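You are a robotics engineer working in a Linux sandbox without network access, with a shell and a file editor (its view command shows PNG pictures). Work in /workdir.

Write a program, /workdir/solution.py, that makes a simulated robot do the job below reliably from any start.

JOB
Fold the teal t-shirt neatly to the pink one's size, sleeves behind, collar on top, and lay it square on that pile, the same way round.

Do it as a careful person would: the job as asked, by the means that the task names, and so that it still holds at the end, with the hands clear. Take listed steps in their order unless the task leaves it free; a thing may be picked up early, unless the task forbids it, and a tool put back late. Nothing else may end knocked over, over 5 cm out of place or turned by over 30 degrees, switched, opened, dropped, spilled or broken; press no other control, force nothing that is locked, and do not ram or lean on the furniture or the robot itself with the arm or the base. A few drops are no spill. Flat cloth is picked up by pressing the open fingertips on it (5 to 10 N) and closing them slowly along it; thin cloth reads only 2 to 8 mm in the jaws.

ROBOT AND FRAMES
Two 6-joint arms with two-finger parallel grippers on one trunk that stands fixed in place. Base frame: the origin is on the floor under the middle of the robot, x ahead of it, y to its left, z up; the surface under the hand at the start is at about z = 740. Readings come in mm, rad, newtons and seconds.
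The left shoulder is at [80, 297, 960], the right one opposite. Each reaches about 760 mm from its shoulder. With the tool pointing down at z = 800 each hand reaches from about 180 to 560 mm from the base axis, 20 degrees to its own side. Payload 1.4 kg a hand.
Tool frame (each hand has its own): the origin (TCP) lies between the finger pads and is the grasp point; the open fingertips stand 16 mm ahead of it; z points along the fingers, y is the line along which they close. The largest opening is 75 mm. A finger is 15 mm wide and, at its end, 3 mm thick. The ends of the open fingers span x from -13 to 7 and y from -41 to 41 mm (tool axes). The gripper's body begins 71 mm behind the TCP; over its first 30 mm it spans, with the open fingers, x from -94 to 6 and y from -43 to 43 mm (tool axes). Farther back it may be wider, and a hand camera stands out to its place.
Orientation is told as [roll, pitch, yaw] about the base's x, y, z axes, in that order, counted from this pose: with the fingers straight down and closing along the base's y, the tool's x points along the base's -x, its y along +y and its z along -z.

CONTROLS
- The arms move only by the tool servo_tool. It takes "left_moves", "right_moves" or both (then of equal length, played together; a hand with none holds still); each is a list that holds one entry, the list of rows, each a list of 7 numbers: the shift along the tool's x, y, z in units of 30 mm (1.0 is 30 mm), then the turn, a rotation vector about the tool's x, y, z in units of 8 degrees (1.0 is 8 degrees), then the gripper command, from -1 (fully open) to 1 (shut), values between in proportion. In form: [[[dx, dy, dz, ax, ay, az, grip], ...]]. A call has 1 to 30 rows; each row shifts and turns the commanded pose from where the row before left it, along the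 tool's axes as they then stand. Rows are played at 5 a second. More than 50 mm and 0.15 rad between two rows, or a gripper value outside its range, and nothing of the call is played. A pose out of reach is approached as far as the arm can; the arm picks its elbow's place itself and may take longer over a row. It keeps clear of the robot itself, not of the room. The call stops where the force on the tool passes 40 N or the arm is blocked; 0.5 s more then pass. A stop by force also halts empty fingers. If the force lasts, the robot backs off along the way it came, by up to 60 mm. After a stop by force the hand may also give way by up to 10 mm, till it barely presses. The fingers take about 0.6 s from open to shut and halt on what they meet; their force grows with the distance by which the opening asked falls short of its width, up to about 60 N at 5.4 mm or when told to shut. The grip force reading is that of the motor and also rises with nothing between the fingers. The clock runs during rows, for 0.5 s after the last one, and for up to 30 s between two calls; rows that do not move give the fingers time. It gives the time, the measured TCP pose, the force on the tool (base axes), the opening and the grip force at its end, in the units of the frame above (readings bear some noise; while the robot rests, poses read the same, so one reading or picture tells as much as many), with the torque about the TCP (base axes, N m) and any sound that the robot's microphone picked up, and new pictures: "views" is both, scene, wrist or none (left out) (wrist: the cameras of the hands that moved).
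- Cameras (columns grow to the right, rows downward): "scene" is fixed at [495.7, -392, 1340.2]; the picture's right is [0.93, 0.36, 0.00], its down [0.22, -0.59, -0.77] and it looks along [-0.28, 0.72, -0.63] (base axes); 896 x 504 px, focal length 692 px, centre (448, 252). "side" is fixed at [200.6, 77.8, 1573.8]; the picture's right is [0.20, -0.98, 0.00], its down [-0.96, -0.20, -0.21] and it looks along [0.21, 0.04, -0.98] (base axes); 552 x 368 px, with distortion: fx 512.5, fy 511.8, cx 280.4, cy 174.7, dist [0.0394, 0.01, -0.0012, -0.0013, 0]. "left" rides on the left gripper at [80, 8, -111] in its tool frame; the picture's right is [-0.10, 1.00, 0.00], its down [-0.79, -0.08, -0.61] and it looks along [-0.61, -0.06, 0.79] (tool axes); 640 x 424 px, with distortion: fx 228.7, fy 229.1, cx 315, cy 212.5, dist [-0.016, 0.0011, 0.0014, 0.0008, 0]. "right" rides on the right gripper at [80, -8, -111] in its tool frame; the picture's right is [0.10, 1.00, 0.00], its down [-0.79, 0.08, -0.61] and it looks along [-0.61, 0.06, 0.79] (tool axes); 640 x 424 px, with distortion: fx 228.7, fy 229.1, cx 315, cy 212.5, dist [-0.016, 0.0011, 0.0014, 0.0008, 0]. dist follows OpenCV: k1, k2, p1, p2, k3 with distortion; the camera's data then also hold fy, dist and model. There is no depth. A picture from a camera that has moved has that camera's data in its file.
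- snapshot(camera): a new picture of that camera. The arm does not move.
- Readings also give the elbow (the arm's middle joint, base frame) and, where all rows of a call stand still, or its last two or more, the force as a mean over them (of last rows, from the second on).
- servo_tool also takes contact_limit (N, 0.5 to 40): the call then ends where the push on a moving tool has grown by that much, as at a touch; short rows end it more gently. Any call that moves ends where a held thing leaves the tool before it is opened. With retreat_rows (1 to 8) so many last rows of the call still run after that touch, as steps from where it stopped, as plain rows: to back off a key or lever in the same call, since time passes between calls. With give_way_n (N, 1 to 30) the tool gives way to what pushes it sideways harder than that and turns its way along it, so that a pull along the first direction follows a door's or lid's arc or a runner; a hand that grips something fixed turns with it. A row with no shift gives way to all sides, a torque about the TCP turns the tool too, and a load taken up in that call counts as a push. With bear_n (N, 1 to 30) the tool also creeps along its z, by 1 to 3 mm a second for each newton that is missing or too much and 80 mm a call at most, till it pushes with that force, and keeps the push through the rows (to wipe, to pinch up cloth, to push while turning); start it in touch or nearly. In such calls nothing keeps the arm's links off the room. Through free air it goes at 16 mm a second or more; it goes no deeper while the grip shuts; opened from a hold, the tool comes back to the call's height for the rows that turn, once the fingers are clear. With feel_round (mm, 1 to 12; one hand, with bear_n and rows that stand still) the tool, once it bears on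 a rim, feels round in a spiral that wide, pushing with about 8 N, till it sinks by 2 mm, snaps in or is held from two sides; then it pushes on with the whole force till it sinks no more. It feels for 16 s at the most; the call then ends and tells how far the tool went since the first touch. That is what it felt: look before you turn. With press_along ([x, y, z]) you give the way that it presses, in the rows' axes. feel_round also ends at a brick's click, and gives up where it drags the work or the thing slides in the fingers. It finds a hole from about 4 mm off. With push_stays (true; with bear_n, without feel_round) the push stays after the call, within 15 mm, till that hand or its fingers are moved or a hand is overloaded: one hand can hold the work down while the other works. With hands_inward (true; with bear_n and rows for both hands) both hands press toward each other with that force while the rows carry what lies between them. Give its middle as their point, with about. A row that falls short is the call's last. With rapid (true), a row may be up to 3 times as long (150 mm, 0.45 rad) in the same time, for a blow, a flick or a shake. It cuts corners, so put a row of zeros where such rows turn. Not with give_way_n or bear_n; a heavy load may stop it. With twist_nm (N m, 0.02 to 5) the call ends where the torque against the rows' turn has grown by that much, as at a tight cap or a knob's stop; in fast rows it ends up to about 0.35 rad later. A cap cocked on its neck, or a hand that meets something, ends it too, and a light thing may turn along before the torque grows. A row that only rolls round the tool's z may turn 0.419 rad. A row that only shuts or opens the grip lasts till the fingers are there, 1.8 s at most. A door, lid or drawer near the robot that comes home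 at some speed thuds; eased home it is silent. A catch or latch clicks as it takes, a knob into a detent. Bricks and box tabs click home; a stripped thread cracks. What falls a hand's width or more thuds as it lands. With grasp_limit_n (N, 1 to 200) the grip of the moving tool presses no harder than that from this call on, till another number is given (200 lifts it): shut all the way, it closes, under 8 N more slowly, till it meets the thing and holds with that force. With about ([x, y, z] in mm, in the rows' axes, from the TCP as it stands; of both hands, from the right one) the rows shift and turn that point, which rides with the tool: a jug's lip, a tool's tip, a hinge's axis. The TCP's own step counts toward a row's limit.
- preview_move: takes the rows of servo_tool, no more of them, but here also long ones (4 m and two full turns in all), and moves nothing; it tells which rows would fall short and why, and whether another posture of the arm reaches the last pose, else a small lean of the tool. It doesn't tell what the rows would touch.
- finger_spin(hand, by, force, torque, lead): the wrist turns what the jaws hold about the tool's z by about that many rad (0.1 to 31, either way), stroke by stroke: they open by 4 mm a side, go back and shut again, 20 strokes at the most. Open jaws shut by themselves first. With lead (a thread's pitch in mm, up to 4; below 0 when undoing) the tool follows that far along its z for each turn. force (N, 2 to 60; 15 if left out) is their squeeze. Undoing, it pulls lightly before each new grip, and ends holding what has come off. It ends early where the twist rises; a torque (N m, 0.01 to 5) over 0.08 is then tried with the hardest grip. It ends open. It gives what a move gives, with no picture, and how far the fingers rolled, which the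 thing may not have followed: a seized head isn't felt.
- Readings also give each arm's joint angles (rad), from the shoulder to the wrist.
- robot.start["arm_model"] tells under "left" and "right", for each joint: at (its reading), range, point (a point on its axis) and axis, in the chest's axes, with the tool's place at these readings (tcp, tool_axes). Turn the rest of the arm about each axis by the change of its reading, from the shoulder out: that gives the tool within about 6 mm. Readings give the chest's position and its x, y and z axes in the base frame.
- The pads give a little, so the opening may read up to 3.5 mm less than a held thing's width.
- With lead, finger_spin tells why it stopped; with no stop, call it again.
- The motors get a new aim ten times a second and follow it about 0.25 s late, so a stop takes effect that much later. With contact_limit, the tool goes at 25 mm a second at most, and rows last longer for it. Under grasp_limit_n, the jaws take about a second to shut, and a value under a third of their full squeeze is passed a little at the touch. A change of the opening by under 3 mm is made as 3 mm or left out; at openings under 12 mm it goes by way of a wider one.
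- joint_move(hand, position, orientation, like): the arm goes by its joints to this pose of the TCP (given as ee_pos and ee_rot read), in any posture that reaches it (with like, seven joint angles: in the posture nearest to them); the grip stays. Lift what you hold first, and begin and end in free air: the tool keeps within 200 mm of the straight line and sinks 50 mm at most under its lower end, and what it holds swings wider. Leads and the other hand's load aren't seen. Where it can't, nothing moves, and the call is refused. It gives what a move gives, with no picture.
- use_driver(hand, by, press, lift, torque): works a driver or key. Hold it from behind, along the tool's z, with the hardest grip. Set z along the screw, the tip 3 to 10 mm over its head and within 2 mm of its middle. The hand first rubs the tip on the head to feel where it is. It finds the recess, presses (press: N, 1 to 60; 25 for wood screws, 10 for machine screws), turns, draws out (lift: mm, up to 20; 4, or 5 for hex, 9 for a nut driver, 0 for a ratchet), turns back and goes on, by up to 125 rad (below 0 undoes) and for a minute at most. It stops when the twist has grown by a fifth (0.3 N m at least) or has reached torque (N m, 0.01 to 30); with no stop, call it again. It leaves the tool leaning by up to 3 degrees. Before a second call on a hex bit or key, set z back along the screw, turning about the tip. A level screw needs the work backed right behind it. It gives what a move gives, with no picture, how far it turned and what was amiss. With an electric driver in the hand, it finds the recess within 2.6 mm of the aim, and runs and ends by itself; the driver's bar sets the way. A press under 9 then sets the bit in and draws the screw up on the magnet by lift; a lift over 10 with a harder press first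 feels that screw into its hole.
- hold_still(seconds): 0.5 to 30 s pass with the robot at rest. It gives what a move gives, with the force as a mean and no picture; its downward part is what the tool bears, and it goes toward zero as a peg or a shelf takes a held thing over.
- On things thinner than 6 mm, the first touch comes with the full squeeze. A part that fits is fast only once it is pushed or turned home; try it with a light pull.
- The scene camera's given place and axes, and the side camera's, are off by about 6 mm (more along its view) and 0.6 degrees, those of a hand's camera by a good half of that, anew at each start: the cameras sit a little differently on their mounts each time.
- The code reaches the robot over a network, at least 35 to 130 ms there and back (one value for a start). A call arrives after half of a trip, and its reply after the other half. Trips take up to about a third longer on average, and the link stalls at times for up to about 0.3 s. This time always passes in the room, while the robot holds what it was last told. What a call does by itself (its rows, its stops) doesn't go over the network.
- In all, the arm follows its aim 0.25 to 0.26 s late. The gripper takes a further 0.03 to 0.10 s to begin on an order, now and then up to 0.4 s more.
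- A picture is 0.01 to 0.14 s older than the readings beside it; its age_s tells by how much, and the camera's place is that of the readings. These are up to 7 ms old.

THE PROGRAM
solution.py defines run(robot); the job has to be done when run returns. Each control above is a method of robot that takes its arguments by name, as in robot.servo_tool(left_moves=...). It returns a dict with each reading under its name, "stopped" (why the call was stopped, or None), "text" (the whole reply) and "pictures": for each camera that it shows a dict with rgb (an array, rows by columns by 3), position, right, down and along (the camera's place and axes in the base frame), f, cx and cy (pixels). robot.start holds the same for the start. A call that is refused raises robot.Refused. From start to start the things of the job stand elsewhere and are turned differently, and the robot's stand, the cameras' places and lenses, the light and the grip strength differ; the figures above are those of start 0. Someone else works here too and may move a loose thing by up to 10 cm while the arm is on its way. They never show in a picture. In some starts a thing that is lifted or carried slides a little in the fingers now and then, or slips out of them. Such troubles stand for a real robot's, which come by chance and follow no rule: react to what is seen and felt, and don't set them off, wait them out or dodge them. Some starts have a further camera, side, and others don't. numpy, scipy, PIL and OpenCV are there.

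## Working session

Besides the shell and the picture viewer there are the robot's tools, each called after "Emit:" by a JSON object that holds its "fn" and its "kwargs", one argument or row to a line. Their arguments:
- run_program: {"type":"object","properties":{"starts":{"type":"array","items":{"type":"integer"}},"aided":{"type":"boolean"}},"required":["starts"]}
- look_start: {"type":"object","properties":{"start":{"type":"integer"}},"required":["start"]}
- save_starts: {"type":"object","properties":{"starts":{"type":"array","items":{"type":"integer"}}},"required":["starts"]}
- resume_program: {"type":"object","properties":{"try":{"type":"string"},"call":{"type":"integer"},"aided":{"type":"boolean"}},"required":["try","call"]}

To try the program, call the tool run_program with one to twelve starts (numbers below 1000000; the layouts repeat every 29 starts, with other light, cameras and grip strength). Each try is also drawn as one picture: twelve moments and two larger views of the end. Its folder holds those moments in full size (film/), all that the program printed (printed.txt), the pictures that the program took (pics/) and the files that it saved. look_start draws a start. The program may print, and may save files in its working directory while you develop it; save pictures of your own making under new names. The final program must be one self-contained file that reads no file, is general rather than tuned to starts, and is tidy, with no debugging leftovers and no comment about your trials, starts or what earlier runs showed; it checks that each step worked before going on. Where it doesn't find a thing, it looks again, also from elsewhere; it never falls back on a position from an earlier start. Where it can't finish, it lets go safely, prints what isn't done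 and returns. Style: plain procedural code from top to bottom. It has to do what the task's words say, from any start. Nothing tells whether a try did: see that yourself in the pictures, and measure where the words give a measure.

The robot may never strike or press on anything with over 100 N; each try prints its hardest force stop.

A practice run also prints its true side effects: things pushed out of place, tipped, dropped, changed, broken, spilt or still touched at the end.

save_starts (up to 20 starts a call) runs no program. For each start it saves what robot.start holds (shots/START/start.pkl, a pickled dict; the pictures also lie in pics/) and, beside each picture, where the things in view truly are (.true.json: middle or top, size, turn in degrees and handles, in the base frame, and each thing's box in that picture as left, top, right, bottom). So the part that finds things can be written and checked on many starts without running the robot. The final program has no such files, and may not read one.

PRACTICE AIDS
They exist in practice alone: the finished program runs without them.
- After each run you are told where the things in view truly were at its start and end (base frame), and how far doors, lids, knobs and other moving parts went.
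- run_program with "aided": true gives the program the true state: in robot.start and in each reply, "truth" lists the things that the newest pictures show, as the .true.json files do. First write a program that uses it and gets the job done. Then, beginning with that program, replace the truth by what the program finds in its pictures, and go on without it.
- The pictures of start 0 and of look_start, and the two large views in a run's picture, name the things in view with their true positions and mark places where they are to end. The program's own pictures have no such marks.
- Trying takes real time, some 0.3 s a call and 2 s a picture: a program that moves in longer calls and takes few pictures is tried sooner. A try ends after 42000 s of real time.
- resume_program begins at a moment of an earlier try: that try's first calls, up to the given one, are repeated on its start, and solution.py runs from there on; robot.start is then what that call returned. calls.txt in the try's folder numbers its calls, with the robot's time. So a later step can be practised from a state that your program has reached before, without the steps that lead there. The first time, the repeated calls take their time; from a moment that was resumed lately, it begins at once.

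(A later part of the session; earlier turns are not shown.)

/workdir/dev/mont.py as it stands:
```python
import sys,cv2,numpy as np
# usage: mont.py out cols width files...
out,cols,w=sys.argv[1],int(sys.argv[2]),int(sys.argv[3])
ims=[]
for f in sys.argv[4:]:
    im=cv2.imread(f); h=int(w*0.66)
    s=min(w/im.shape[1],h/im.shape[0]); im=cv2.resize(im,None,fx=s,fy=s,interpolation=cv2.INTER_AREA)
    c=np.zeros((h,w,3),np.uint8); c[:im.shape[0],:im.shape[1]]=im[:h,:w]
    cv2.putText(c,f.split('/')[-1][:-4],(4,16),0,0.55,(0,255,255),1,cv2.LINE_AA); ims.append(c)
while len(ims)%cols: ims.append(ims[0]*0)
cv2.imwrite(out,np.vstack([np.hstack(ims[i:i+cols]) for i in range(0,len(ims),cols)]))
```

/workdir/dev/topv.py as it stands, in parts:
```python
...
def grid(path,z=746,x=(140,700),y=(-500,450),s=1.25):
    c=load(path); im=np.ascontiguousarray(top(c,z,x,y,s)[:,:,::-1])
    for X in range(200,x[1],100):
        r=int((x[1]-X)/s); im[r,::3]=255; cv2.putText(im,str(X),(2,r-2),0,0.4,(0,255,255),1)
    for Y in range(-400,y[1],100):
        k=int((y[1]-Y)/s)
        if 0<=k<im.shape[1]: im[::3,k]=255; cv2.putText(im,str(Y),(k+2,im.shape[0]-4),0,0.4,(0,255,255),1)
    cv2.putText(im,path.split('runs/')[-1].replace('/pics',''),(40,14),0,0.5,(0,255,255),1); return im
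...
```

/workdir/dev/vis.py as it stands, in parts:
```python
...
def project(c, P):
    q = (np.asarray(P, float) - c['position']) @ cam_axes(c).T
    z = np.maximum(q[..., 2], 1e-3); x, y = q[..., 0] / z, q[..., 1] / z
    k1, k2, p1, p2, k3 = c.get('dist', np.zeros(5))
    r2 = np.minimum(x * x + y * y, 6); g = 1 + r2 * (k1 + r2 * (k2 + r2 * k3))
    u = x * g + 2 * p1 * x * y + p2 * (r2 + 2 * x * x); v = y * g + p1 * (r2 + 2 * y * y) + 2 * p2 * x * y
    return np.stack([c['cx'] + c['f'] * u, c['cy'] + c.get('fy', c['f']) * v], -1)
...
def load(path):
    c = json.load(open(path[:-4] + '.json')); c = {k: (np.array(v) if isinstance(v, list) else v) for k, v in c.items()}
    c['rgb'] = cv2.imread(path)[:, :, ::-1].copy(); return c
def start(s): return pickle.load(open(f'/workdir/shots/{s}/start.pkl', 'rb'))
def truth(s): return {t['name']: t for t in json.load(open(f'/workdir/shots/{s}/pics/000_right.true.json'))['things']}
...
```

```bash
cd /workdir; cat dev/x_lib.py dev/e5.py
```

```text
import os, time, pickle, json
np.set_printoptions(precision=1, suppress=True, linewidth=200)
LOG = open('log.txt', 'w'); T0 = time.time()
def log(*a): LOG.write(' '.join(str(x) for x in a) + '\n'); LOG.flush()
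def start_number():
    return int(os.environ.get('DRY') or os.getcwd().split('start')[-1])
def servo(rig, tag, rows, **kw):
    r = rig['now'] = rig['robot'].servo_tool(**{h + '_moves': [rows[h]] for h in rows}, **kw); rig['n'] += 1
    for h in rows:
        log('%3d %-9s t=%.1f %s' % (rig['n'], tag, r['clock'], h[0]), tip_pose(rig, h)[0], np.degrees(r[h + '_ee_rot']).round(), 'F', np.array(r[h + '_ft_force']).round(), 'w', r[h + '_grip_width'], r[h + '_grasp_force'], r['stopped'] or '')
    for l in r['text'].split('\n'):
        if 'reach' in l or 'sound' in l or 'left the' in l: log('   !!', l[:200])
    return r
def glide(rig, tag, keys, speed=200, hold=0, views=None):
    path = plan(rig, keys, speed); rows = {h: rows_along(*path[h], rig['opening'][h]) for h in path}
    if 'check' in rig: rig['check'](rig, tag, path)
    for h in rows: rows[h] += [[0.0] * 6 + [rows[h][-1][6]]] * hold
    n = len(rows[list(rows)[0]])
    for i in range(0, n, 30):
        servo(rig, tag, {h: rows[h][i:i + 30] for h in rows}, **({'views': views} if views and i + 30 >= n else {}))
    err = {h[0]: (tip_pose(rig, h)[0] - keys[-1][h][:3]).round().tolist() for h in rows}
    if max(abs(x) for e in err.values() for x in e) > 6: log('      err', err)
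def snap(rig, *cams):
    for c in cams: rig['robot'].snapshot(camera=c); rig['n'] += 1
def true_teal(rig):
    for t in rig['now'].get('truth', []):
        if 'teal' in t['name']:
            log('   TRUE', np.array(t['own_corners']).astype(int).tolist(), t['neck'], t['top_z'], 'wall %.0f' % (time.time() - T0)); return np.array(t['own_corners'])[:, :2], np.array(t['neck'])[:2]
def carried(src, dst, p):
    src, dst = np.array(src, float), np.array(dst, float); z = lambda a: a[..., 0] + 1j * a[..., 1]
    a, b = z(src), z(dst); r = np.sum((b - b.mean()) * np.conj(a - a.mean())); r /= abs(r)
    q = (z(np.array(p, float)) - a.mean()) * r + b.mean(); return np.array([q.real, q.imag]), np.degrees(np.angle(r))
def begin(robot):
    rig = dict(robot=robot, now=robot.start, opening={h: 75.0 for h in HANDS}, aim={h: np.zeros(5) for h in HANDS}, n=0)
    if os.environ.get('DRY'): rig['check'] = robot.check
    T = {t['name']: t for t in robot.start['truth']}; t = T['teal t-shirt']; oc = np.array(t['own_corners'])[:, :2]
    o = (oc[0] + oc[1]) / 2; u = np.array(t['neck'][:2]) - o; pk = T['folded pink t-shirt']
    return rig, o, np.degrees(np.arctan2(u[1], u[0])), np.array(pk['centre'][:2]), pk['yaw'] + 90
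def close_on(rig, tag, spots, opening, force=6, step=5.5):
    tilts = [s[3] for s in spots.values()]
    for group in ([list(spots)] if max(tilts) - min(tilts) < 8 else [[h] for h in spots]):
        a = np.radians(np.mean([spots[h][3] for h in group])); along = [float(np.sin(a)), 0, float(np.cos(a))]
        servo(rig, tag + ' press', {h: [[0, 0, 0, 0, 0, 0, grip_value(opening)]] * 8 for h in group}, bear_n=force, press_along=along)
        ws = np.r_[np.arange(opening - step, 7, -step), 0, 0, 0]
        servo(rig, tag + ' shut', {h: [[0.002 * (-1) ** i, 0, 0, 0, 0, 0, grip_value(w)] for i, w in enumerate(ws)] for h in group}, bear_n=force, press_along=along)
    for h in spots: rig['opening'][h] = 0
def pinch(rig, tag, spots, opening=42.0, force=6, z=TABLE, views=None):
    for k in range(3):
        for h in spots: rig['opening'][h] = opening
        key = lambda up: {h: (s[0], s[1], z + up, s[2], s[3]) for h, s in spots.items()}
        glide(rig, tag + ' over', ([key(70)] if k == 0 else []) + [key(30)], speed=220)
        glide(rig, tag + ' down', [key(16)], speed=100, views=views)
        close_on(rig, tag, spots, opening, force)
        spots = {h: s for h, s in spots.items() if rig['now'][h + '_grip_width'] < 1}; opening += 8
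        if not spots: return
def frame(c, phi):
    u = heading(phi); v = heading(phi + 90)
    return lambda a, b: np.array(c, float) + a * u + b * v
VAR = {
 5:  dict(phi=90, c=(385, 125), L=(-40, 30), R=(30, 27), half=85),
 26: dict(phi=75, c=(405, 135), L=(-38, 28), R=(5, 28), half=85),
 19: dict(phi=75, c=(405, 135), L=(-38, 28), R=(5, 28), half=85),
 21: dict(phi=80, c=(395, 130), L=(-60, 28), R=(50, 26), half=85),
 25: dict(phi=80, c=(410, 140), L=(-40, 28), R=(15, 30), half=88),
 12: dict(phi=80, c=(395, 130), L=(-40, 28), R=(20, 28), half=78),
 8:  dict(phi=80, c=(400, 135), L=(-40, 28), R=(12, 28), half=92),
}
def pipeline(rig, o, yaw, pile, pyaw, V):
    shirt = frame(o, yaw); phi = V['phi']
    n0 = shirt(35, -107); n0 = shirt(max(35, 35 + 222 - n0[0]), -107); u0 = (n0 - o) @ heading(yaw)
    glide(rig, 'pre', [{LEFT: (420, 260, 930, 0, 10), RIGHT: (270, -30, 900, 5, 0)}], speed=240)
    pinch(rig, 'A1', {RIGHT: (*n0, yaw + 5, -12)})
    glide(rig, 'A1 pull', [{RIGHT: (n0[0], n0[1] - 10, TABLE + 70, 5, -10)}, {RIGHT: (240, -100, TABLE + 180, 30, 0)}], speed=125, views='both')
    oc, neck = true_teal(rig); f0, a = carried([(387, -274), (484, 0)], [oc[2], neck], (445, -110))
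    tilt = next((t for t in range(0, 40) if room(LEFT, np.r_[f0, TABLE], tool_axes(a - 10, t)[None])[0] > 0.08), 40)
    pinch(rig, 'A2', {LEFT: (*f0, a - 10, tilt)}, views='wrist')
    span = (445 - u0) / 2 + 3; mid = (445 + u0) / 2 - 242
    def key(c, ang, z):
        d = span * heading(ang)
        return {LEFT: (*(c + d), TABLE + z, ang - 10, 27), RIGHT: (*(c - d), TABLE + z, ang, 0)}
    strip = frame(V['c'], phi); lay = lambda v, z: key(strip(mid, v), phi, z)
    n1 = tip_pose(rig, RIGHT)[0][:2]; c = (n1 + f0) / 2; a0 = np.degrees(np.arctan2(*(f0 - n1)[::-1]))
    glide(rig, 'A lift', [{LEFT: (*f0, TABLE + 70, a - 10, tilt), RIGHT: rig['aim'][RIGHT]}, key(c + [20, 15], a0 + 5, 200), key((c + strip(mid, -60)) / 2 + [10, 0], (a0 + phi) / 2, 310), lay(-60, 395)], speed=125)
    glide(rig, 'A top', [lay(-60, 388)], speed=100, hold=2, views='both'); true_teal(rig)
    glide(rig, 'A lay1', [lay(-52, 365), lay(30, 292), lay(118, 220)], speed=110, views='both'); snap(rig, 'side'); true_teal(rig)
    glide(rig, 'A lay2', [lay(95, 198), lay(-18, 95), lay(-85, 30), lay(-100, 13)], speed=110); true_teal(rig)
    let_go(rig, 'A', -heading(phi + 90))
    glide(rig, 'park', [{LEFT: (330, 330, 980, 0, 0), RIGHT: (300, -330, 950, 0, 0)}], speed=240, views='both'); snap(rig, 'side')
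    oc, neck = true_teal(rig); hem = (oc[0] + oc[1]) / 2; a = np.degrees(np.arctan2(*(neck - hem)[::-1])); strip = frame(neck, a)
    gl, gr = strip(-246, V['half']), strip(-246, -V['half'])
    glide(rig, 'pre', [{LEFT: (gl[0], gl[1] + 60, 880, *V['L']), RIGHT: (gr[0] - 20, gr[1] - 120, 880, *V['R'])}], speed=240)
    pinch(rig, 'C', {LEFT: (*gl, *V['L']), RIGHT: (*gr, *V['R'])}, z=TABLE + 6, views='both')
    c = (gl + gr) / 2; half = V['half'] + 2
    def key(c, ang, z):
        d = half * heading(ang + 90); s = np.clip((a - ang) / a, 0, 1)
        return {LEFT: (*(c + d), z, (1 - s) * V['L'][0] + s * (ang - 85), V['L'][1]), RIGHT: (*(c - d), z, (1 - s) * V['R'][0] + s * (ang + V.get('Rend', -60 if V['R'][0] < 40 else -30)), (1 - s) * V['R'][1])}
    H = 781 + 262; top = frame(pile, pyaw); lay = lambda u, z: key(top(u, 0), pyaw, z)
    glide(rig, 'C lift', [key(c, a, TABLE + 60), key(c + [0, -25], a - 6, TABLE + 170), key(c + [0, -60], a - 25, H - 20)], speed=125, views='both'); snap(rig, 'side'); true_teal(rig)
    m = np.array([420., -60])
    glide(rig, 'C over', [key(m, pyaw + 20, H + 5), key((m + top(125, 0)) / 2, pyaw, H + 5), lay(125, H)], speed=125, hold=2, views='both'); snap(rig, 'side'); true_teal(rig)
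    glide(rig, 'C lay', [lay(118, H - 20), lay(40, H - 97), lay(-30, H - 165)], speed=110, views='both'); snap(rig, 'side')
    glide(rig, 'C lay', [lay(-92, 781 + 40), lay(-110, 781 + 20)], speed=100, views='both'); true_teal(rig)
    let_go(rig, 'C', -heading(pyaw) * 0.3)
    glide(rig, 'end', [{LEFT: (330, 60, 950, -60, 0), RIGHT: (pile[0] + 70, pile[1], 930, 0, 0)}], speed=240, views='both'); true_teal(rig)
    glide(rig, 'end', [{LEFT: (380, -100, 830, 100 - 180, 10), RIGHT: (260, -480, 980, 0, 0)}], speed=240, views='both')
    glide(rig, 'end', [{LEFT: (330, 200, 950, 0, 0), RIGHT: (220, -520, 980, 0, 0)}], speed=240, views='both'); snap(rig, 'side')
def let_go(rig, tag, away, opening=22.0):
    for h in HANDS: rig['opening'][h] = opening
    servo(rig, tag + ' open', {h: [[0, 0, 0, 0, 0, 0, grip_value(opening)]] * 2 for h in HANDS})
    at = {h: tip_pose(rig, h)[0] for h in HANDS}
    glide(rig, tag + ' off', [{h: (*(at[h] + [*(away * d), z]), *rig['aim'][h][3:]) for h in HANDS} for d, z in ((20, 12), (25, 70))], speed=125)
def survey(rig, o, yaw, rng):
    shirt = frame(o, yaw)
    for i in range(16):
        k = {}
        for h in HANDS:
            while True:
                p = np.array([rng.uniform(260, 560), rng.uniform(190, 290) if h == LEFT else rng.uniform(-160, -30), rng.uniform(790, 1000)]); y = rng.uniform(-100, 100); t = rng.uniform(-5, 35)
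                R = tool_axes(y, t); look = R @ [-0.61, 0, 0.79]; cam = p + R @ [80, 0, -127]
                hit = cam + look * (TABLE - cam[2]) / min(look[2], -0.2)
                if room(h, p, R[None])[0] > 0.1 and np.linalg.norm(hit[:2] - shirt(260, 0)) < 280: break
            k[h] = (*p, y, t)
        glide(rig, 'view', [k], speed=240, views='wrist', hold=1)
def trials(rig, o, yaw, rng):
    shirt = frame(o, yaw); out = []
    for i, (u, v) in enumerate([(310, 120), (230, 155), (130, 125), (300, 150), (190, 125), (120, 155)]):
        op = float(rng.choice([26, 34, 42, 50])); force = int(rng.choice([5, 8])); step = float(rng.choice([4, 8])); tilt = float(rng.choice([0, 25]))
        spots = {h: (*shirt(u, SIDE[h] * v), rng.choice([0, 80]) if u < 300 else -SIDE[h] * 10, tilt if u < 300 else 27) for h in HANDS}
        for h in HANDS: rig['opening'][h] = op
        key = lambda up: {h: (s[0], s[1], TABLE + up, s[2], s[3]) for h, s in spots.items()}
        glide(rig, 'over', [key(70), key(16)], speed=220, views='wrist')
        close_on(rig, 'T', spots, op, force, step)
        glide(rig, 'lift', [key(45)], speed=150, views='wrist')
        log('TRIAL', op, force, step, [(s[2], s[3], rig['now'][h + '_grip_width'], rig['now'][h + '_grasp_force']) for h, s in spots.items()])
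        for h in HANDS: rig['opening'][h] = 40
        glide(rig, 'drop', [key(60)], speed=100)
def run(robot):
    rig, o, yaw, pile, pyaw = begin(robot); s = start_number(); rng = np.random.default_rng(s)
    if s in VAR: pipeline(rig, o, yaw, pile, pyaw, VAR[s])
    else: survey(rig, o, yaw, rng); trials(rig, o, yaw, rng)
```

```bash
cd /workdir; cat runs/009_start12/log.txt | cut -c1-220; ls runs/009_start12 runs/009_start12/pics | head -80; cat dev/vis.py dev/topv.py
```

```text
  1 pre       t=1.4 l [416.1 260.1 931.3] [ -0. -10.   0.] F [-3. -0. -0.] w 75.0 0.0 
  1 pre       t=1.4 r [269.  -29.4 901.9] [0. 0. 5.] F [-2. -2. -0.] w 75.0 0.1 
  2 A1 over   t=3.1 r [225.4 -13.3 770.5] [-0. 11.  5.] F [-2. -2.  2.] w 42.0 0.1 
  3 A1 down   t=4.1 r [220.8 -12.1 756. ] [ 0. 12.  5.] F [-1. -0.  1.] w 42.0 0.1 
  4 A1 press  t=6.3 r [220.7 -11.7 748.6] [ 0. 12.  5.] F [1. 0. 6.] w 42.0 0.4 
  5 A1 shut   t=9.4 r [219.7 -10.2 748.3] [ 0. 13.  5.] F [-0. -2.  8.] w 3.0 44.3 
  6 A1 pull   t=11.8 r [236.4 -98.  903.4] [-1. -0. 30.] F [-1.  1. -3.] w 3.0 43.7 
      err {'r': [-4.0, 2.0, -17.0]}
   TRUE [[118, 38, 727], [217, -97, 834], [521, -197, 742], [422, 305, 742]] [595.0, 72.0, 742.0] 919.0 wall 147
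  7 A2 over   t=14.6 l [568.5 -36.7 773. ] [  0. -31.  -6.] F [-8.  7.  0.] w 42.0 0.2 
  8 A2 down   t=15.6 l [566.1 -34.4 756.1] [  0. -30.  -6.] F [ 1. -1.  1.] w 42.0 0.1 
  9 A2 press  t=17.9 l [571.9 -38.9 748.5] [ -1. -31.  -5.] F [-0.  0.  3.] w 42.0 0.2 
 10 A2 shut   t=22.1 l [584.4 -43.4 748.2] [ -2. -34.  -5.] F [ 5. -3.  6.] w 3.0 60.6 
 11 A lift    t=28.4 l [ 501.6  313.2 1111.6] [-14. -35.  67.] F [-7.  0. -5.] w 2.7 59.3 
 11 A lift    t=28.4 r [ 416.7  -85.1 1134. ] [-26. -22.  85.] F [1. 1. 0.] w 3.0 43.6 
      err {'l': [12.0, -9.0, -23.0], 'r': [-1.0, 2.0, -1.0]}
 12 A top     t=30.1 l [ 489.1  320.1 1125.3] [-19. -35.  72.] F [ 2. -2.  2.] w 2.7 59.7 
 12 A top     t=30.1 r [ 418.6  -85.4 1130.3] [-25. -20.  85.] F [-0.  1. -1.] w 3.0 43.7 
   TRUE [[420, -122, 883], [451, -96, 1087], [503, 258, 977], [440, 252, 772]] [511.0, 353.0, 1031.0] 1159.0 wall 602
 13 A lay1    t=33.5 l [319.7 352.2 960.2] [ -1. -27.  72.] F [ 2. -2.  1.] w 2.7 60.0 
 13 A lay1    t=33.5 r [248.8 -58.2 959. ] [-1.  0. 80.] F [2. 4. 1.] w 3.0 43.9 
   TRUE [[284, -84, 742], [246, -71, 891], [343, 296, 809], [421, 240, 741]] [311.0, 396.0, 867.0] 976.0 wall 708
 15 A lay2    t=37.4 l [530.  316.9 755. ] [ -1. -26.  70.] F [-5. -1.  1.] w 2.7 60.1 
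 15 A lay2    t=37.4 r [454.5 -93.3 754.9] [-1. -1. 80.] F [-4.  0.  1.] w 3.0 43.5 
   TRUE [[313, -89, 742], [400, -104, 742], [406, 281, 745], [443, 234, 741]] [452.0, 373.0, 742.0] 772.0 wall 829
 16 A open    t=38.6 l [530.4 320.1 755.5] [ -1. -27.  70.] F [-6.  0.  1.] w 21.6 0.1 
 16 A open    t=38.6 r [453.9 -96.2 754.9] [-0. -0. 80.] F [-0.  1.  0.] w 21.9 0.1 
 17 A off     t=40.2 l [554.2 318.  818. ] [  1. -27.  70.] F [-1.  0. -1.] w 21.6 0.1 
 17 A off     t=40.2 r [ 474.2 -103.4  817.7] [ 1.  1. 80.] F [ 1.  1. -0.] w 21.9 0.1 
      err {'l': [-1.0, 2.0, -7.0], 'r': [-4.0, -3.0, -7.0]}
 18 park      t=43.4 l [329.6 330.6 980.4] [ 1. -0.  1.] F [4. 0. 1.] w 21.6 0.0 
 18 park      t=43.4 r [ 303.4 -333.4  948.9] [-0. -0.  0.] F [-1.  1. -1.] w 21.9 0.0 
   TRUE [[312, -93, 742], [400, -106, 741], [406, 277, 745], [443, 230, 741]] [450.0, 366.0, 742.0] 765.0 wall 899
 20 pre       t=46.0 l [324.7 197.5 883.1] [  0. -28. -40.] F [ 2. -0.  1.] w 21.6 0.0 
 20 pre       t=46.0 r [456.6 -10.5 887.2] [  1. -28.  20.] F [-4. -5. -1.] w 21.9 0.1 
      err {'l': [-0.0, -3.0, 3.0], 'r': [-1.0, 0.0, 7.0]}
 21 C over    t=47.8 l [324.8 138.4 781.3] [  0. -29. -40.] F [-0.  1.  1.] w 41.7 0.0 
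 21 C over    t=47.8 r [482.  109.  777.4] [ -0. -28.  20.] F [-0.  0.  1.] w 42.0 0.0 
 22 C down    t=48.9 l [324.2 139.5 761.1] [ -0. -28. -40.] F [ 2. -1. -0.] w 41.7 0.0 
 22 C down    t=48.9 r [477.6 108.6 762.5] [  0. -28.  20.] F [1. 1. 0.] w 42.0 0.1 
 23 C press   t=51.2 l [331.3 135.7 748. ] [  0. -30. -40.] F [-1.  0.  7.] w 41.7 0.1 
 23 C press   t=51.2 r [479.  111.3 745.2] [  0. -29.  20.] F [-2. -2.  3.] w 42.0 0.2 
 24 C shut    t=64.4 l [345.8 127.2 747.5] [  1. -33. -41.] F [-0.  0. 10.] w 3.9 60.4 
 24 C shut    t=64.4 r [499.1 129.  742.4] [  3. -35.  18.] F [-1. -1.  9.] w 5.1 37.9 
 25 C lift    t=68.1 l [ 342.1  112.4 1004.9] [ -0. -23. -37.] F [ 1.  0. -2.] w 3.9 59.9 
 25 C lift    t=68.1 r [465.9  23.8 988. ] [  3. -25.  12.] F [-3. -1. -1.] w 5.1 36.3 
      err {'l': [5.0, 0.0, -18.0], 'r': [0.0, 6.0, -35.0]}
   TRUE [[325, 107, 776], [428, 37, 767], [388, 65, 817], [367, 92, 822]] [395.0, 102.0, 770.0] 1012.0 wall 1614
 27 C over    t=73.1 l [ 431.3 -213.2 1047.1] [ 15. -55. -96.] F [-2.  1. -1.] w 3.6 60.0 
 27 C over    t=73.1 r [ 432.  -362.2 1049. ] [ 13.  -9. -61.] F [-1.  2. -1.] w 3.9 59.9 
      err {'l': [-4.0, -4.0, 4.0], 'r': [-3.0, 7.0, 6.0]}
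   TRUE [[422, -248, 813], [415, -327, 839], [417, -298, 883], [433, -280, 862]] [440.0, -317.0, 820.0] 1069.0 wall 1781
 29 C lay     t=76.3 l [ 282.9 -221.8  880.5] [ -0. -31. -85.] F [ 3. -8.  1.] w 3.6 59.9 
 29 C lay     t=76.3 r [ 280.6 -368.4  876.7] [  0.   1. -61.] F [2. 3. 0.] w 3.9 60.3 
      err {'l': [3.0, -13.0, 3.0], 'r': [1.0, 1.0, -1.0]}
 31 C lay     t=78.6 l [ 201.3 -218.4  815.1] [ -0. -29. -85.] F [ 1. -5.  2.] w 3.6 60.3 
 31 C lay     t=78.6 r [ 200.3 -364.7  802.7] [  1.   1. -61.] F [2. 4. 3.] w 3.9 59.8 
      err {'l': [1.0, -9.0, 14.0], 'r': [0.0, 4.0, 2.0]}
   TRUE [[378, -221, 800], [357, -326, 799], [330, -288, 787], [382, -249, 789]] [418.0, -300.0, 783.0] 820.0 wall 1961
 32 C open    t=79.8 l [ 198.1 -194.5  802. ] [ -1. -24. -84.] F [0. 1. 0.] w 21.6 0.1 
 32 C open    t=79.8 r [ 200.3 -375.8  800.8] [ -1.  -1. -61.] F [0. 0. 1.] w 21.9 0.0 
 33 C off     t=80.7 l [ 198.3 -190.7  797.6] [ -0. -23. -84.] F [ 1. -3. -0.] w 21.6 0.0 
 33 C off     t=80.7 r [ 197.5 -381.4  808.4] [ -0.  -1. -60.] F [ 2. -2. -1.] w 21.9 0.0 
   !! left hand out of reach, approached as far as the arm can: row 1 (row 1: the arm would meet the robot's body; short by 8.0 mm and 0.052 rad)
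      err {'l': [8.0, 4.0, -74.0], 'r': [5.0, -6.0, -62.0]}
 34 end       t=83.3 l [329.   60.6 951.1] [  0.   1. -60.] F [ 4. -3.  1.] w 21.6 0.1 
 34 end       t=83.3 r [ 379.6 -290.2  933.5] [-0. -0. -0.] F [-4. -1. -2.] w 21.9 0.1 
   TRUE [[379, -221, 799], [359, -327, 797], [330, -288, 786], [383, -249, 788]] [418.0, -300.0, 783.0] 820.0 wall 2053
 35 end       t=85.2 l [383.  -96.6 832.9] [  0. -10. -79.] F [-6.  9. -1.] w 21.6 0.1 
 35 end       t=85.2 r [ 261.3 -481.5  979.3] [-1.  0.  0.] F [-3.  4. -3.] w 21.9 0.2 
 36 end       t=88.3 l [332.3 197.9 948. ] [ 0.  0. -1.] F [ 4. -3.  2.] w 21.6 0.1 
 36 end       t=88.3 r [ 219.8 -519.2  979.2] [0. 0. 0.] F [ 0. -0.  2.] w 21.9 0.0 
runs/009_start12:
calls.txt
film
film.png
log.txt
pics
printed.txt
solution.py

runs/009_start12/pics:
000_left.json
000_left.png
000_right.json
000_right.png
000_scene.json
000_scene.png
000_side.json
000_side.png
007_right.json
007_right.png
007_scene.json
007_scene.png
009_left.json
009_left.png
015_left.json
015_left.png
015_right.json
015_right.png
015_scene.json
015_scene.png
016_left.json
016_left.png
016_right.json
016_right.png
016_scene.json
016_scene.png
017_side.json
017_side.png
022_left.json
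022_left.png
022_right.json
022_right.png
022_scene.json
022_scene.png
023_side.json
023_side.png
026_left.json
026_left.png
026_right.json
026_right.png
026_scene.json
026_scene.png
030_left.json
030_left.png
030_right.json
030_right.png
030_scene.json
030_scene.png
031_side.json
031_side.png
032_left.json
032_left.png
032_right.json
032_right.png
032_scene.json
032_scene.png
033_side.json
033_side.png
034_left.json
034_left.png
034_right.json
034_right.png
034_scene.json
034_scene.png
035_side.json
035_side.png
036_left.json
036_left.png
036_right.json
036_right.png
import numpy as np, cv2, json, pickle
from scipy.spatial.transform import Rotation as Rot
def cam_axes(c): return np.array([c['right'], c['down'], c['along']], float)
def project(c, P):
    q = (np.asarray(P, float) - c['position']) @ cam_axes(c).T
    z = np.maximum(q[..., 2], 1e-3); x, y = q[..., 0] / z, q[..., 1] / z
    k1, k2, p1, p2, k3 = c.get('dist', np.zeros(5))
    r2 = np.minimum(x * x + y * y, 6); g = 1 + r2 * (k1 + r2 * (k2 + r2 * k3))
    u = x * g + 2 * p1 * x * y + p2 * (r2 + 2 * x * x); v = y * g + p1 * (r2 + 2 * y * y) + 2 * p2 * x * y
    return np.stack([c['cx'] + c['f'] * u, c['cy'] + c.get('fy', c['f']) * v], -1)
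def rays(c, uv):
    K = np.array([[c['f'], 0, c['cx']], [0, c.get('fy', c['f']), c['cy']], [0, 0, 1.]])
    n = cv2.undistortPoints(np.asarray(uv, np.float64).reshape(-1, 1, 2), K, np.array(c.get('dist', np.zeros(5)), float)).reshape(-1, 2)
    return np.c_[n, np.ones(len(n))]
def to_plane(c, uv, z):
    d = rays(c, uv) @ cam_axes(c); p = np.array(c['position'])
    return p + d * ((z - p[2]) / d[:, 2:3])
def top(c, z=742, x=(100, 850), y=(-550, 600), s=2.0):
    X, Y = np.meshgrid(np.arange(x[1], x[0], -s), np.arange(y[1], y[0], -s), indexing='ij')
    uv = project(c, np.stack([X, Y, np.full_like(X, z)], -1)).astype(np.float32)
    return cv2.remap(c['rgb'], uv[..., 0], uv[..., 1], cv2.INTER_LINEAR)
def load(path):
    c = json.load(open(path[:-4] + '.json')); c = {k: (np.array(v) if isinstance(v, list) else v) for k, v in c.items()}
    c['rgb'] = cv2.imread(path)[:, :, ::-1].copy(); return c
def start(s): return pickle.load(open(f'/workdir/shots/{s}/start.pkl', 'rb'))
def truth(s): return {t['name']: t for t in json.load(open(f'/workdir/shots/{s}/pics/000_right.true.json'))['things']}
HALF=[(0,0),(0,182),(296,182),(282,214),(383,279),(456,166),(484,80),(500,59),(489,40),(484,0)]
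OUT=np.array(HALF+[(u,-v) for u,v in HALF[-2:0:-1]],float)
def tealness(rgb):
    f=rgb.astype(np.float32); r,g,b=f[...,0],f[...,1],f[...,2]
    return ((g+b)/2-r)/(f.sum(-1)/3+10)
def densify(P,step=3):
    out=[]
    for a,b in zip(P,np.roll(P,-1,0)):
        n=max(1,int(np.linalg.norm(b-a)/step)); out+= [a+(b-a)*k/n for k in range(n)]
    return np.array(out)
def true_outline(t):
    oc=np.array(t['own_corners']); o=(oc[0]+oc[1])/2; u=np.array(t['neck'])-o; u[2]=0; u/=np.linalg.norm(u); v=np.array([-u[1],u[0],0])
    D=densify(OUT,1); return o+D[:,:1]*u+D[:,1:]*v
def wood_edge(rgb):
    T=tealness(cv2.GaussianBlur(rgb,(0,0),0.8)); m=(T>0.1).astype(np.uint8)
    core=cv2.dilate((T>0.25).astype(np.uint8),np.ones((5,5))); m&=core
    wood=cv2.dilate((T<-0.22).astype(np.uint8),np.ones((9,9)))
    pts=np.vstack([c[:,0] for c in cv2.findContours(m,cv2.RETR_EXTERNAL,cv2.CHAIN_APPROX_NONE)[0] if cv2.contourArea(c)>100])
    h,w=m.shape; ok=(wood[pts[:,1],pts[:,0]]>0)&(pts[:,0]>2)&(pts[:,1]>2)&(pts[:,0]<w-3)&(pts[:,1]<h-3)
    return pts[ok].astype(float)
import sys; sys.path.insert(0,'/workdir/dev')
from vis import *
def grid(path,z=746,x=(140,700),y=(-500,450),s=1.25):
    c=load(path); im=np.ascontiguousarray(top(c,z,x,y,s)[:,:,::-1])
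    for X in range(200,x[1],100):
        r=int((x[1]-X)/s); im[r,::3]=255; cv2.putText(im,str(X),(2,r-2),0,0.4,(0,255,255),1)
    for Y in range(-400,y[1],100):
        k=int((y[1]-Y)/s)
        if 0<=k<im.shape[1]: im[::3,k]=255; cv2.putText(im,str(Y),(k+2,im.shape[0]-4),0,0.4,(0,255,255),1)
    cv2.putText(im,path.split('runs/')[-1].replace('/pics',''),(40,14),0,0.5,(0,255,255),1); return im
if __name__=='__main__':
    ims=[grid(p) for p in sys.argv[3:]]; n=int(sys.argv[2]); ims+=[ims[0]*0]*(-len(ims)%n)
    cv2.imwrite(sys.argv[1],np.vstack([np.hstack(ims[i:i+n]) for i in range(0,len(ims),n)]))
```

View /workdir/runs/009_start12/film.png

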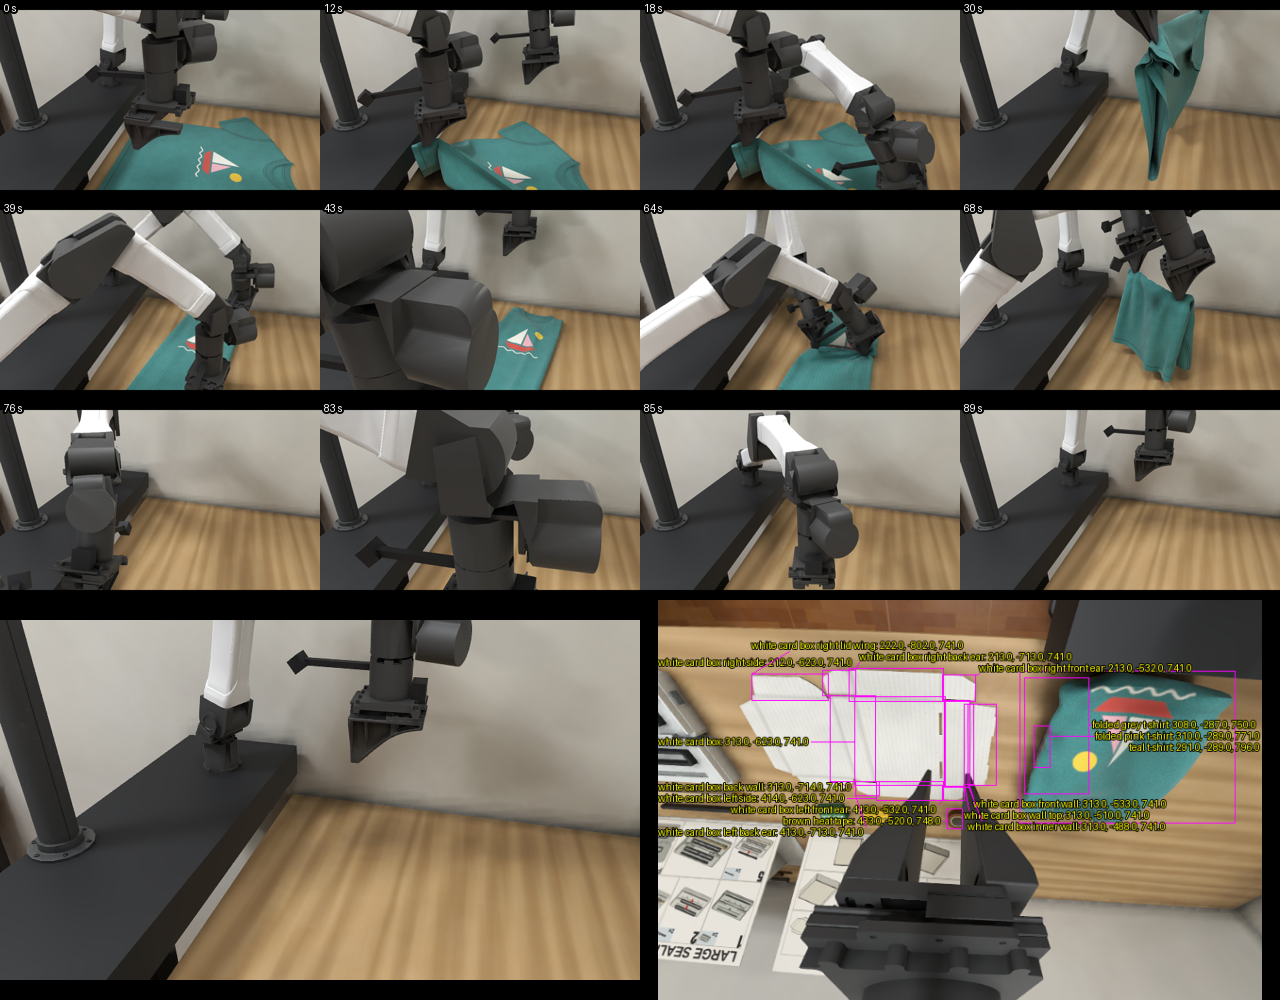

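```bash
cd /workdir; for s in 5 26 19 21 25 12 8; do echo $s $(ls runs/009_start$s/pics/*.png | xargs -n1 basename | tr '\n' ' '); done
cat > dev/topp.py <<'E'
import sys; sys.path.insert(0,'/workdir/dev')
from vis import *
import re
def pile_view(path,z=795,R=200,s=1.0):
    st=int(re.search(r'start(\d+)',path).group(1))%29; pk=truth(st)['folded pink t-shirt']; c0=np.array(pk['centre'][:2]); a=np.radians(pk['yaw']+90)
    c=load(path); U,V=np.meshgrid(np.arange(R,-R,-s),np.arange(R,-R,-s),indexing='ij')
    X=c0[0]+U*np.cos(a)-V*np.sin(a); Y=c0[1]+U*np.sin(a)+V*np.cos(a)
    uv=project(c,np.stack([X,Y,np.full_like(X,z)],-1)).astype(np.float32)
    im=np.ascontiguousarray(cv2.remap(c['rgb'],uv[...,0],uv[...,1],cv2.INTER_LINEAR)[:,:,::-1])
    cv2.rectangle(im,(int((R-107)/s),int((R-122)/s)),(int((R+107)/s),int((R+122)/s)),(255,255,255),1)
    cv2.putText(im,path.split('runs/')[-1].replace('/pics',''),(4,14),0,0.5,(0,255,255),1); return im
if __name__=='__main__':
    ims=[pile_view(p) for p in sys.argv[3:]]; n=int(sys.argv[2]); ims+=[ims[0]*0]*(-len(ims)%n)
    cv2.imwrite(sys.argv[1],np.vstack([np.hstack(ims[i:i+n]) for i in range(0,len(ims),n)]))
E
```

```text
5 000_left.png 000_right.png 000_scene.png 000_side.png 007_right.png 007_scene.png 009_left.png 015_left.png 015_right.png 015_scene.png 016_left.png 016_right.png 016_scene.png 017_side.png 022_left.png 022_right.png 022_scene.png 023_side.png 026_left.png 026_right.png 026_scene.png 030_left.png 030_right.png 030_scene.png 031_side.png 032_left.png 032_right.png 032_scene.png 033_side.png 034_left.png 034_right.png 034_scene.png 035_side.png 036_left.png 036_right.png 036_scene.png 040_left.png 040_right.png 040_scene.png 041_left.png 041_right.png 041_scene.png 042_left.png 042_right.png 042_scene.png 043_side.png
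26 000_left.png 000_right.png 000_scene.png 000_side.png 008_right.png 008_scene.png 010_left.png 016_left.png 016_right.png 016_scene.png 017_left.png 017_right.png 017_scene.png 018_side.png 023_left.png 023_right.png 023_scene.png 024_side.png 027_left.png 027_right.png 027_scene.png 031_left.png 031_right.png 031_scene.png 032_side.png 033_left.png 033_right.png 033_scene.png 034_side.png 035_left.png 035_right.png 035_scene.png 036_side.png 037_left.png 037_right.png 037_scene.png 040_left.png 040_right.png 040_scene.png 041_left.png 041_right.png 041_scene.png 042_left.png 042_right.png 042_scene.png 043_side.png
19 000_left.png 000_right.png 000_scene.png 000_side.png 007_right.png 007_scene.png 009_left.png 015_left.png 015_right.png 015_scene.png 016_left.png 016_right.png 016_scene.png 017_side.png 022_left.png 022_right.png 022_scene.png 023_side.png 026_left.png 026_right.png 026_scene.png 030_left.png 030_right.png 030_scene.png 031_side.png 032_left.png 032_right.png 032_scene.png 033_side.png 034_left.png 034_right.png 034_scene.png 035_side.png 036_left.png 036_right.png 036_scene.png 039_left.png 039_right.png 039_scene.png 040_left.png 040_right.png 040_scene.png 041_left.png 041_right.png 041_scene.png 042_side.png
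21 000_left.png 000_right.png 000_scene.png 000_side.png 007_right.png 007_scene.png 009_left.png 015_left.png 015_right.png 015_scene.png 016_left.png 016_right.png 016_scene.png 017_side.png 022_left.png 022_right.png 022_scene.png 023_side.png 026_left.png 026_right.png 026_scene.png 030_left.png 030_right.png 030_scene.png 031_side.png 032_left.png 032_right.png 032_scene.png 033_side.png 034_left.png 034_right.png 034_scene.png 035_side.png 036_left.png 036_right.png 036_scene.png 040_left.png 040_right.png 040_scene.png 041_left.png 041_right.png 041_scene.png 042_left.png 042_right.png 042_scene.png 043_side.png
25 000_left.png 000_right.png 000_scene.png 000_side.png 008_right.png 008_scene.png 010_left.png 016_left.png 016_right.png 016_scene.png 017_left.png 017_right.png 017_scene.png 018_side.png 023_left.png 023_right.png 023_scene.png 024_side.png 027_left.png 027_right.png 027_scene.png 031_left.png 031_right.png 031_scene.png 032_side.png 035_left.png 035_right.png 035_scene.png 036_side.png 037_left.png 037_right.png 037_scene.png 038_side.png 039_left.png 039_right.png 039_scene.png 042_left.png 042_right.png 042_scene.png 043_left.png 043_right.png 043_scene.png 044_left.png 044_right.png 044_scene.png 045_side.png
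12 000_left.png 000_right.png 000_scene.png 000_side.png 007_right.png 007_scene.png 009_left.png 015_left.png 015_right.png 015_scene.png 016_left.png 016_right.png 016_scene.png 017_side.png 022_left.png 022_right.png 022_scene.png 023_side.png 026_left.png 026_right.png 026_scene.png 030_left.png 030_right.png 030_scene.png 031_side.png 032_left.png 032_right.png 032_scene.png 033_side.png 034_left.png 034_right.png 034_scene.png 035_side.png 036_left.png 036_right.png 036_scene.png 039_left.png 039_right.png 039_scene.png 040_left.png 040_right.png 040_scene.png 041_left.png 041_right.png 041_scene.png 042_side.png
8 000_left.png 000_right.png 000_scene.png 000_side.png 007_right.png 007_scene.png 009_left.png 015_left.png 015_right.png 015_scene.png 016_left.png 016_right.png 016_scene.png 017_side.png 022_left.png 022_right.png 022_scene.png 023_side.png 026_left.png 026_right.png 026_scene.png 030_left.png 030_right.png 030_scene.png 031_side.png 032_left.png 032_right.png 032_scene.png 033_side.png 034_left.png 034_right.png 034_scene.png 035_side.png 036_left.png 036_right.png 036_scene.png 039_left.png 039_right.png 039_scene.png 040_left.png 040_right.png 040_scene.png 041_left.png 041_right.png 041_scene.png 042_side.png
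```

```bash
cd /workdir; F=""; for s in 5 26 19 21 25 12 8; do F="$F $(ls runs/009_start$s/pics/*_right.png | tail -3 | head -1)"; done; python3 dev/topp.py /tmp/m1.png 4 $F; python3 dev/mont.py /tmp/m2.png 3 520 $F
```

```text
(no output)
```

View /tmp/m1.png

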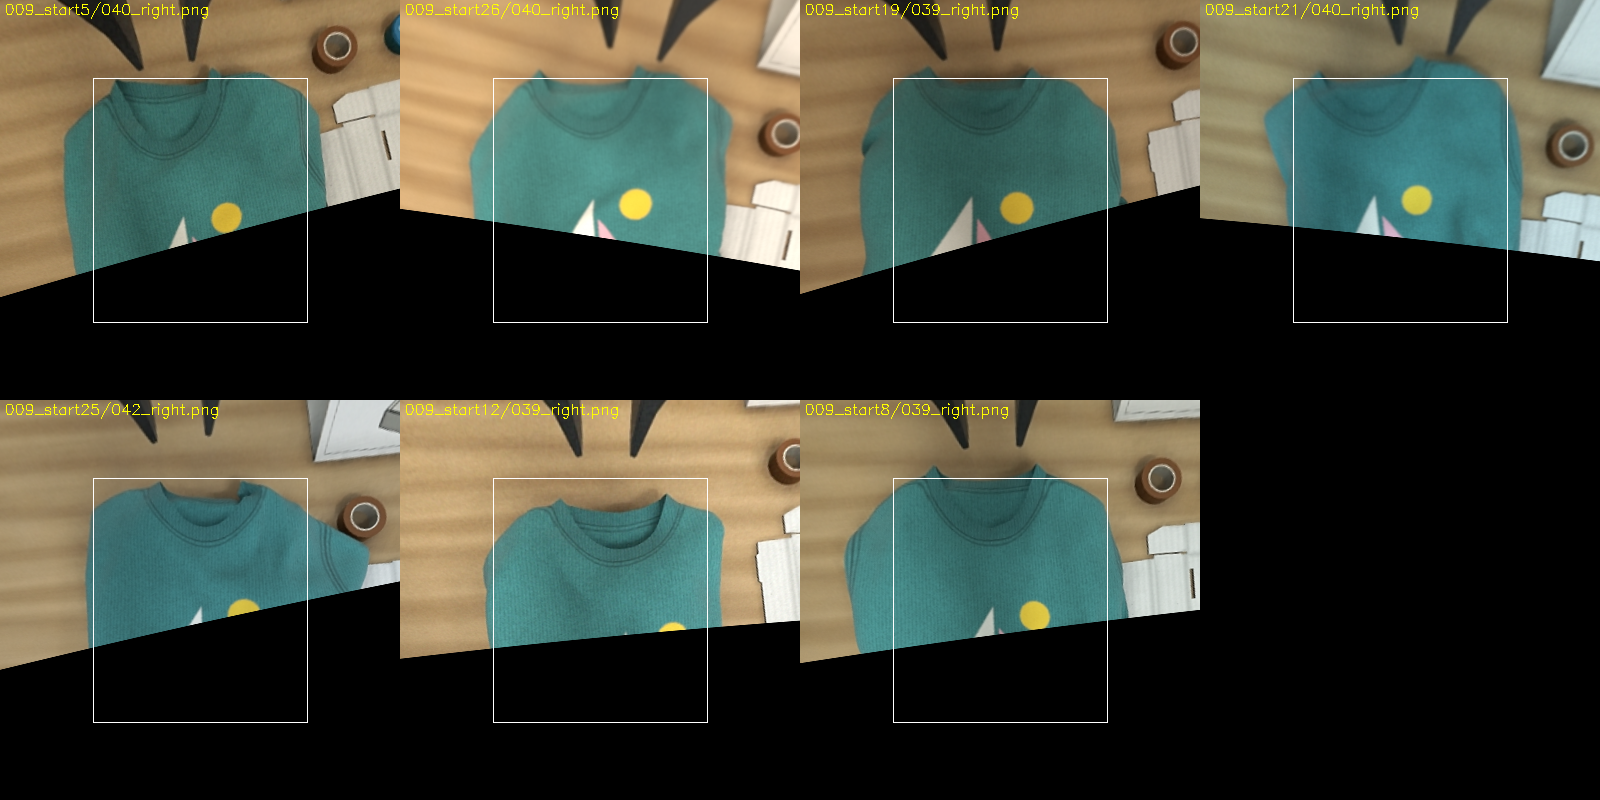

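```bash
cd /workdir; F="runs/009_start5/pics/023_side.png runs/009_start26/pics/024_side.png runs/009_start19/pics/023_side.png runs/009_start21/pics/023_side.png runs/009_start25/pics/024_side.png runs/009_start12/pics/023_side.png runs/009_start8/pics/023_side.png"; python3 - $F <<'E'
import sys; sys.path.insert(0,'/workdir/dev')
from topv import *
ims=[grid(p,746,(200,620),(-220,460),1.3) for p in sys.argv[1:]]; n=3; ims+=[ims[0]*0]*(-len(ims)%n)
cv2.imwrite('/tmp/m1.png',np.vstack([np.hstack(ims[i:i+n]) for i in range(0,len(ims),n)]))
E
python3 dev/mont.py /tmp/m2.png 4 400 runs/009_start{5,19,21,12,8}/pics/030_scene.png runs/009_start{26,25}/pics/031_scene.png  runs/009_start{5,19,21,12,8}/pics/032_scene.png runs/009_start26/pics/033_scene.png runs/009_start25/pics/035_scene.png
```

```text
(no output)
```

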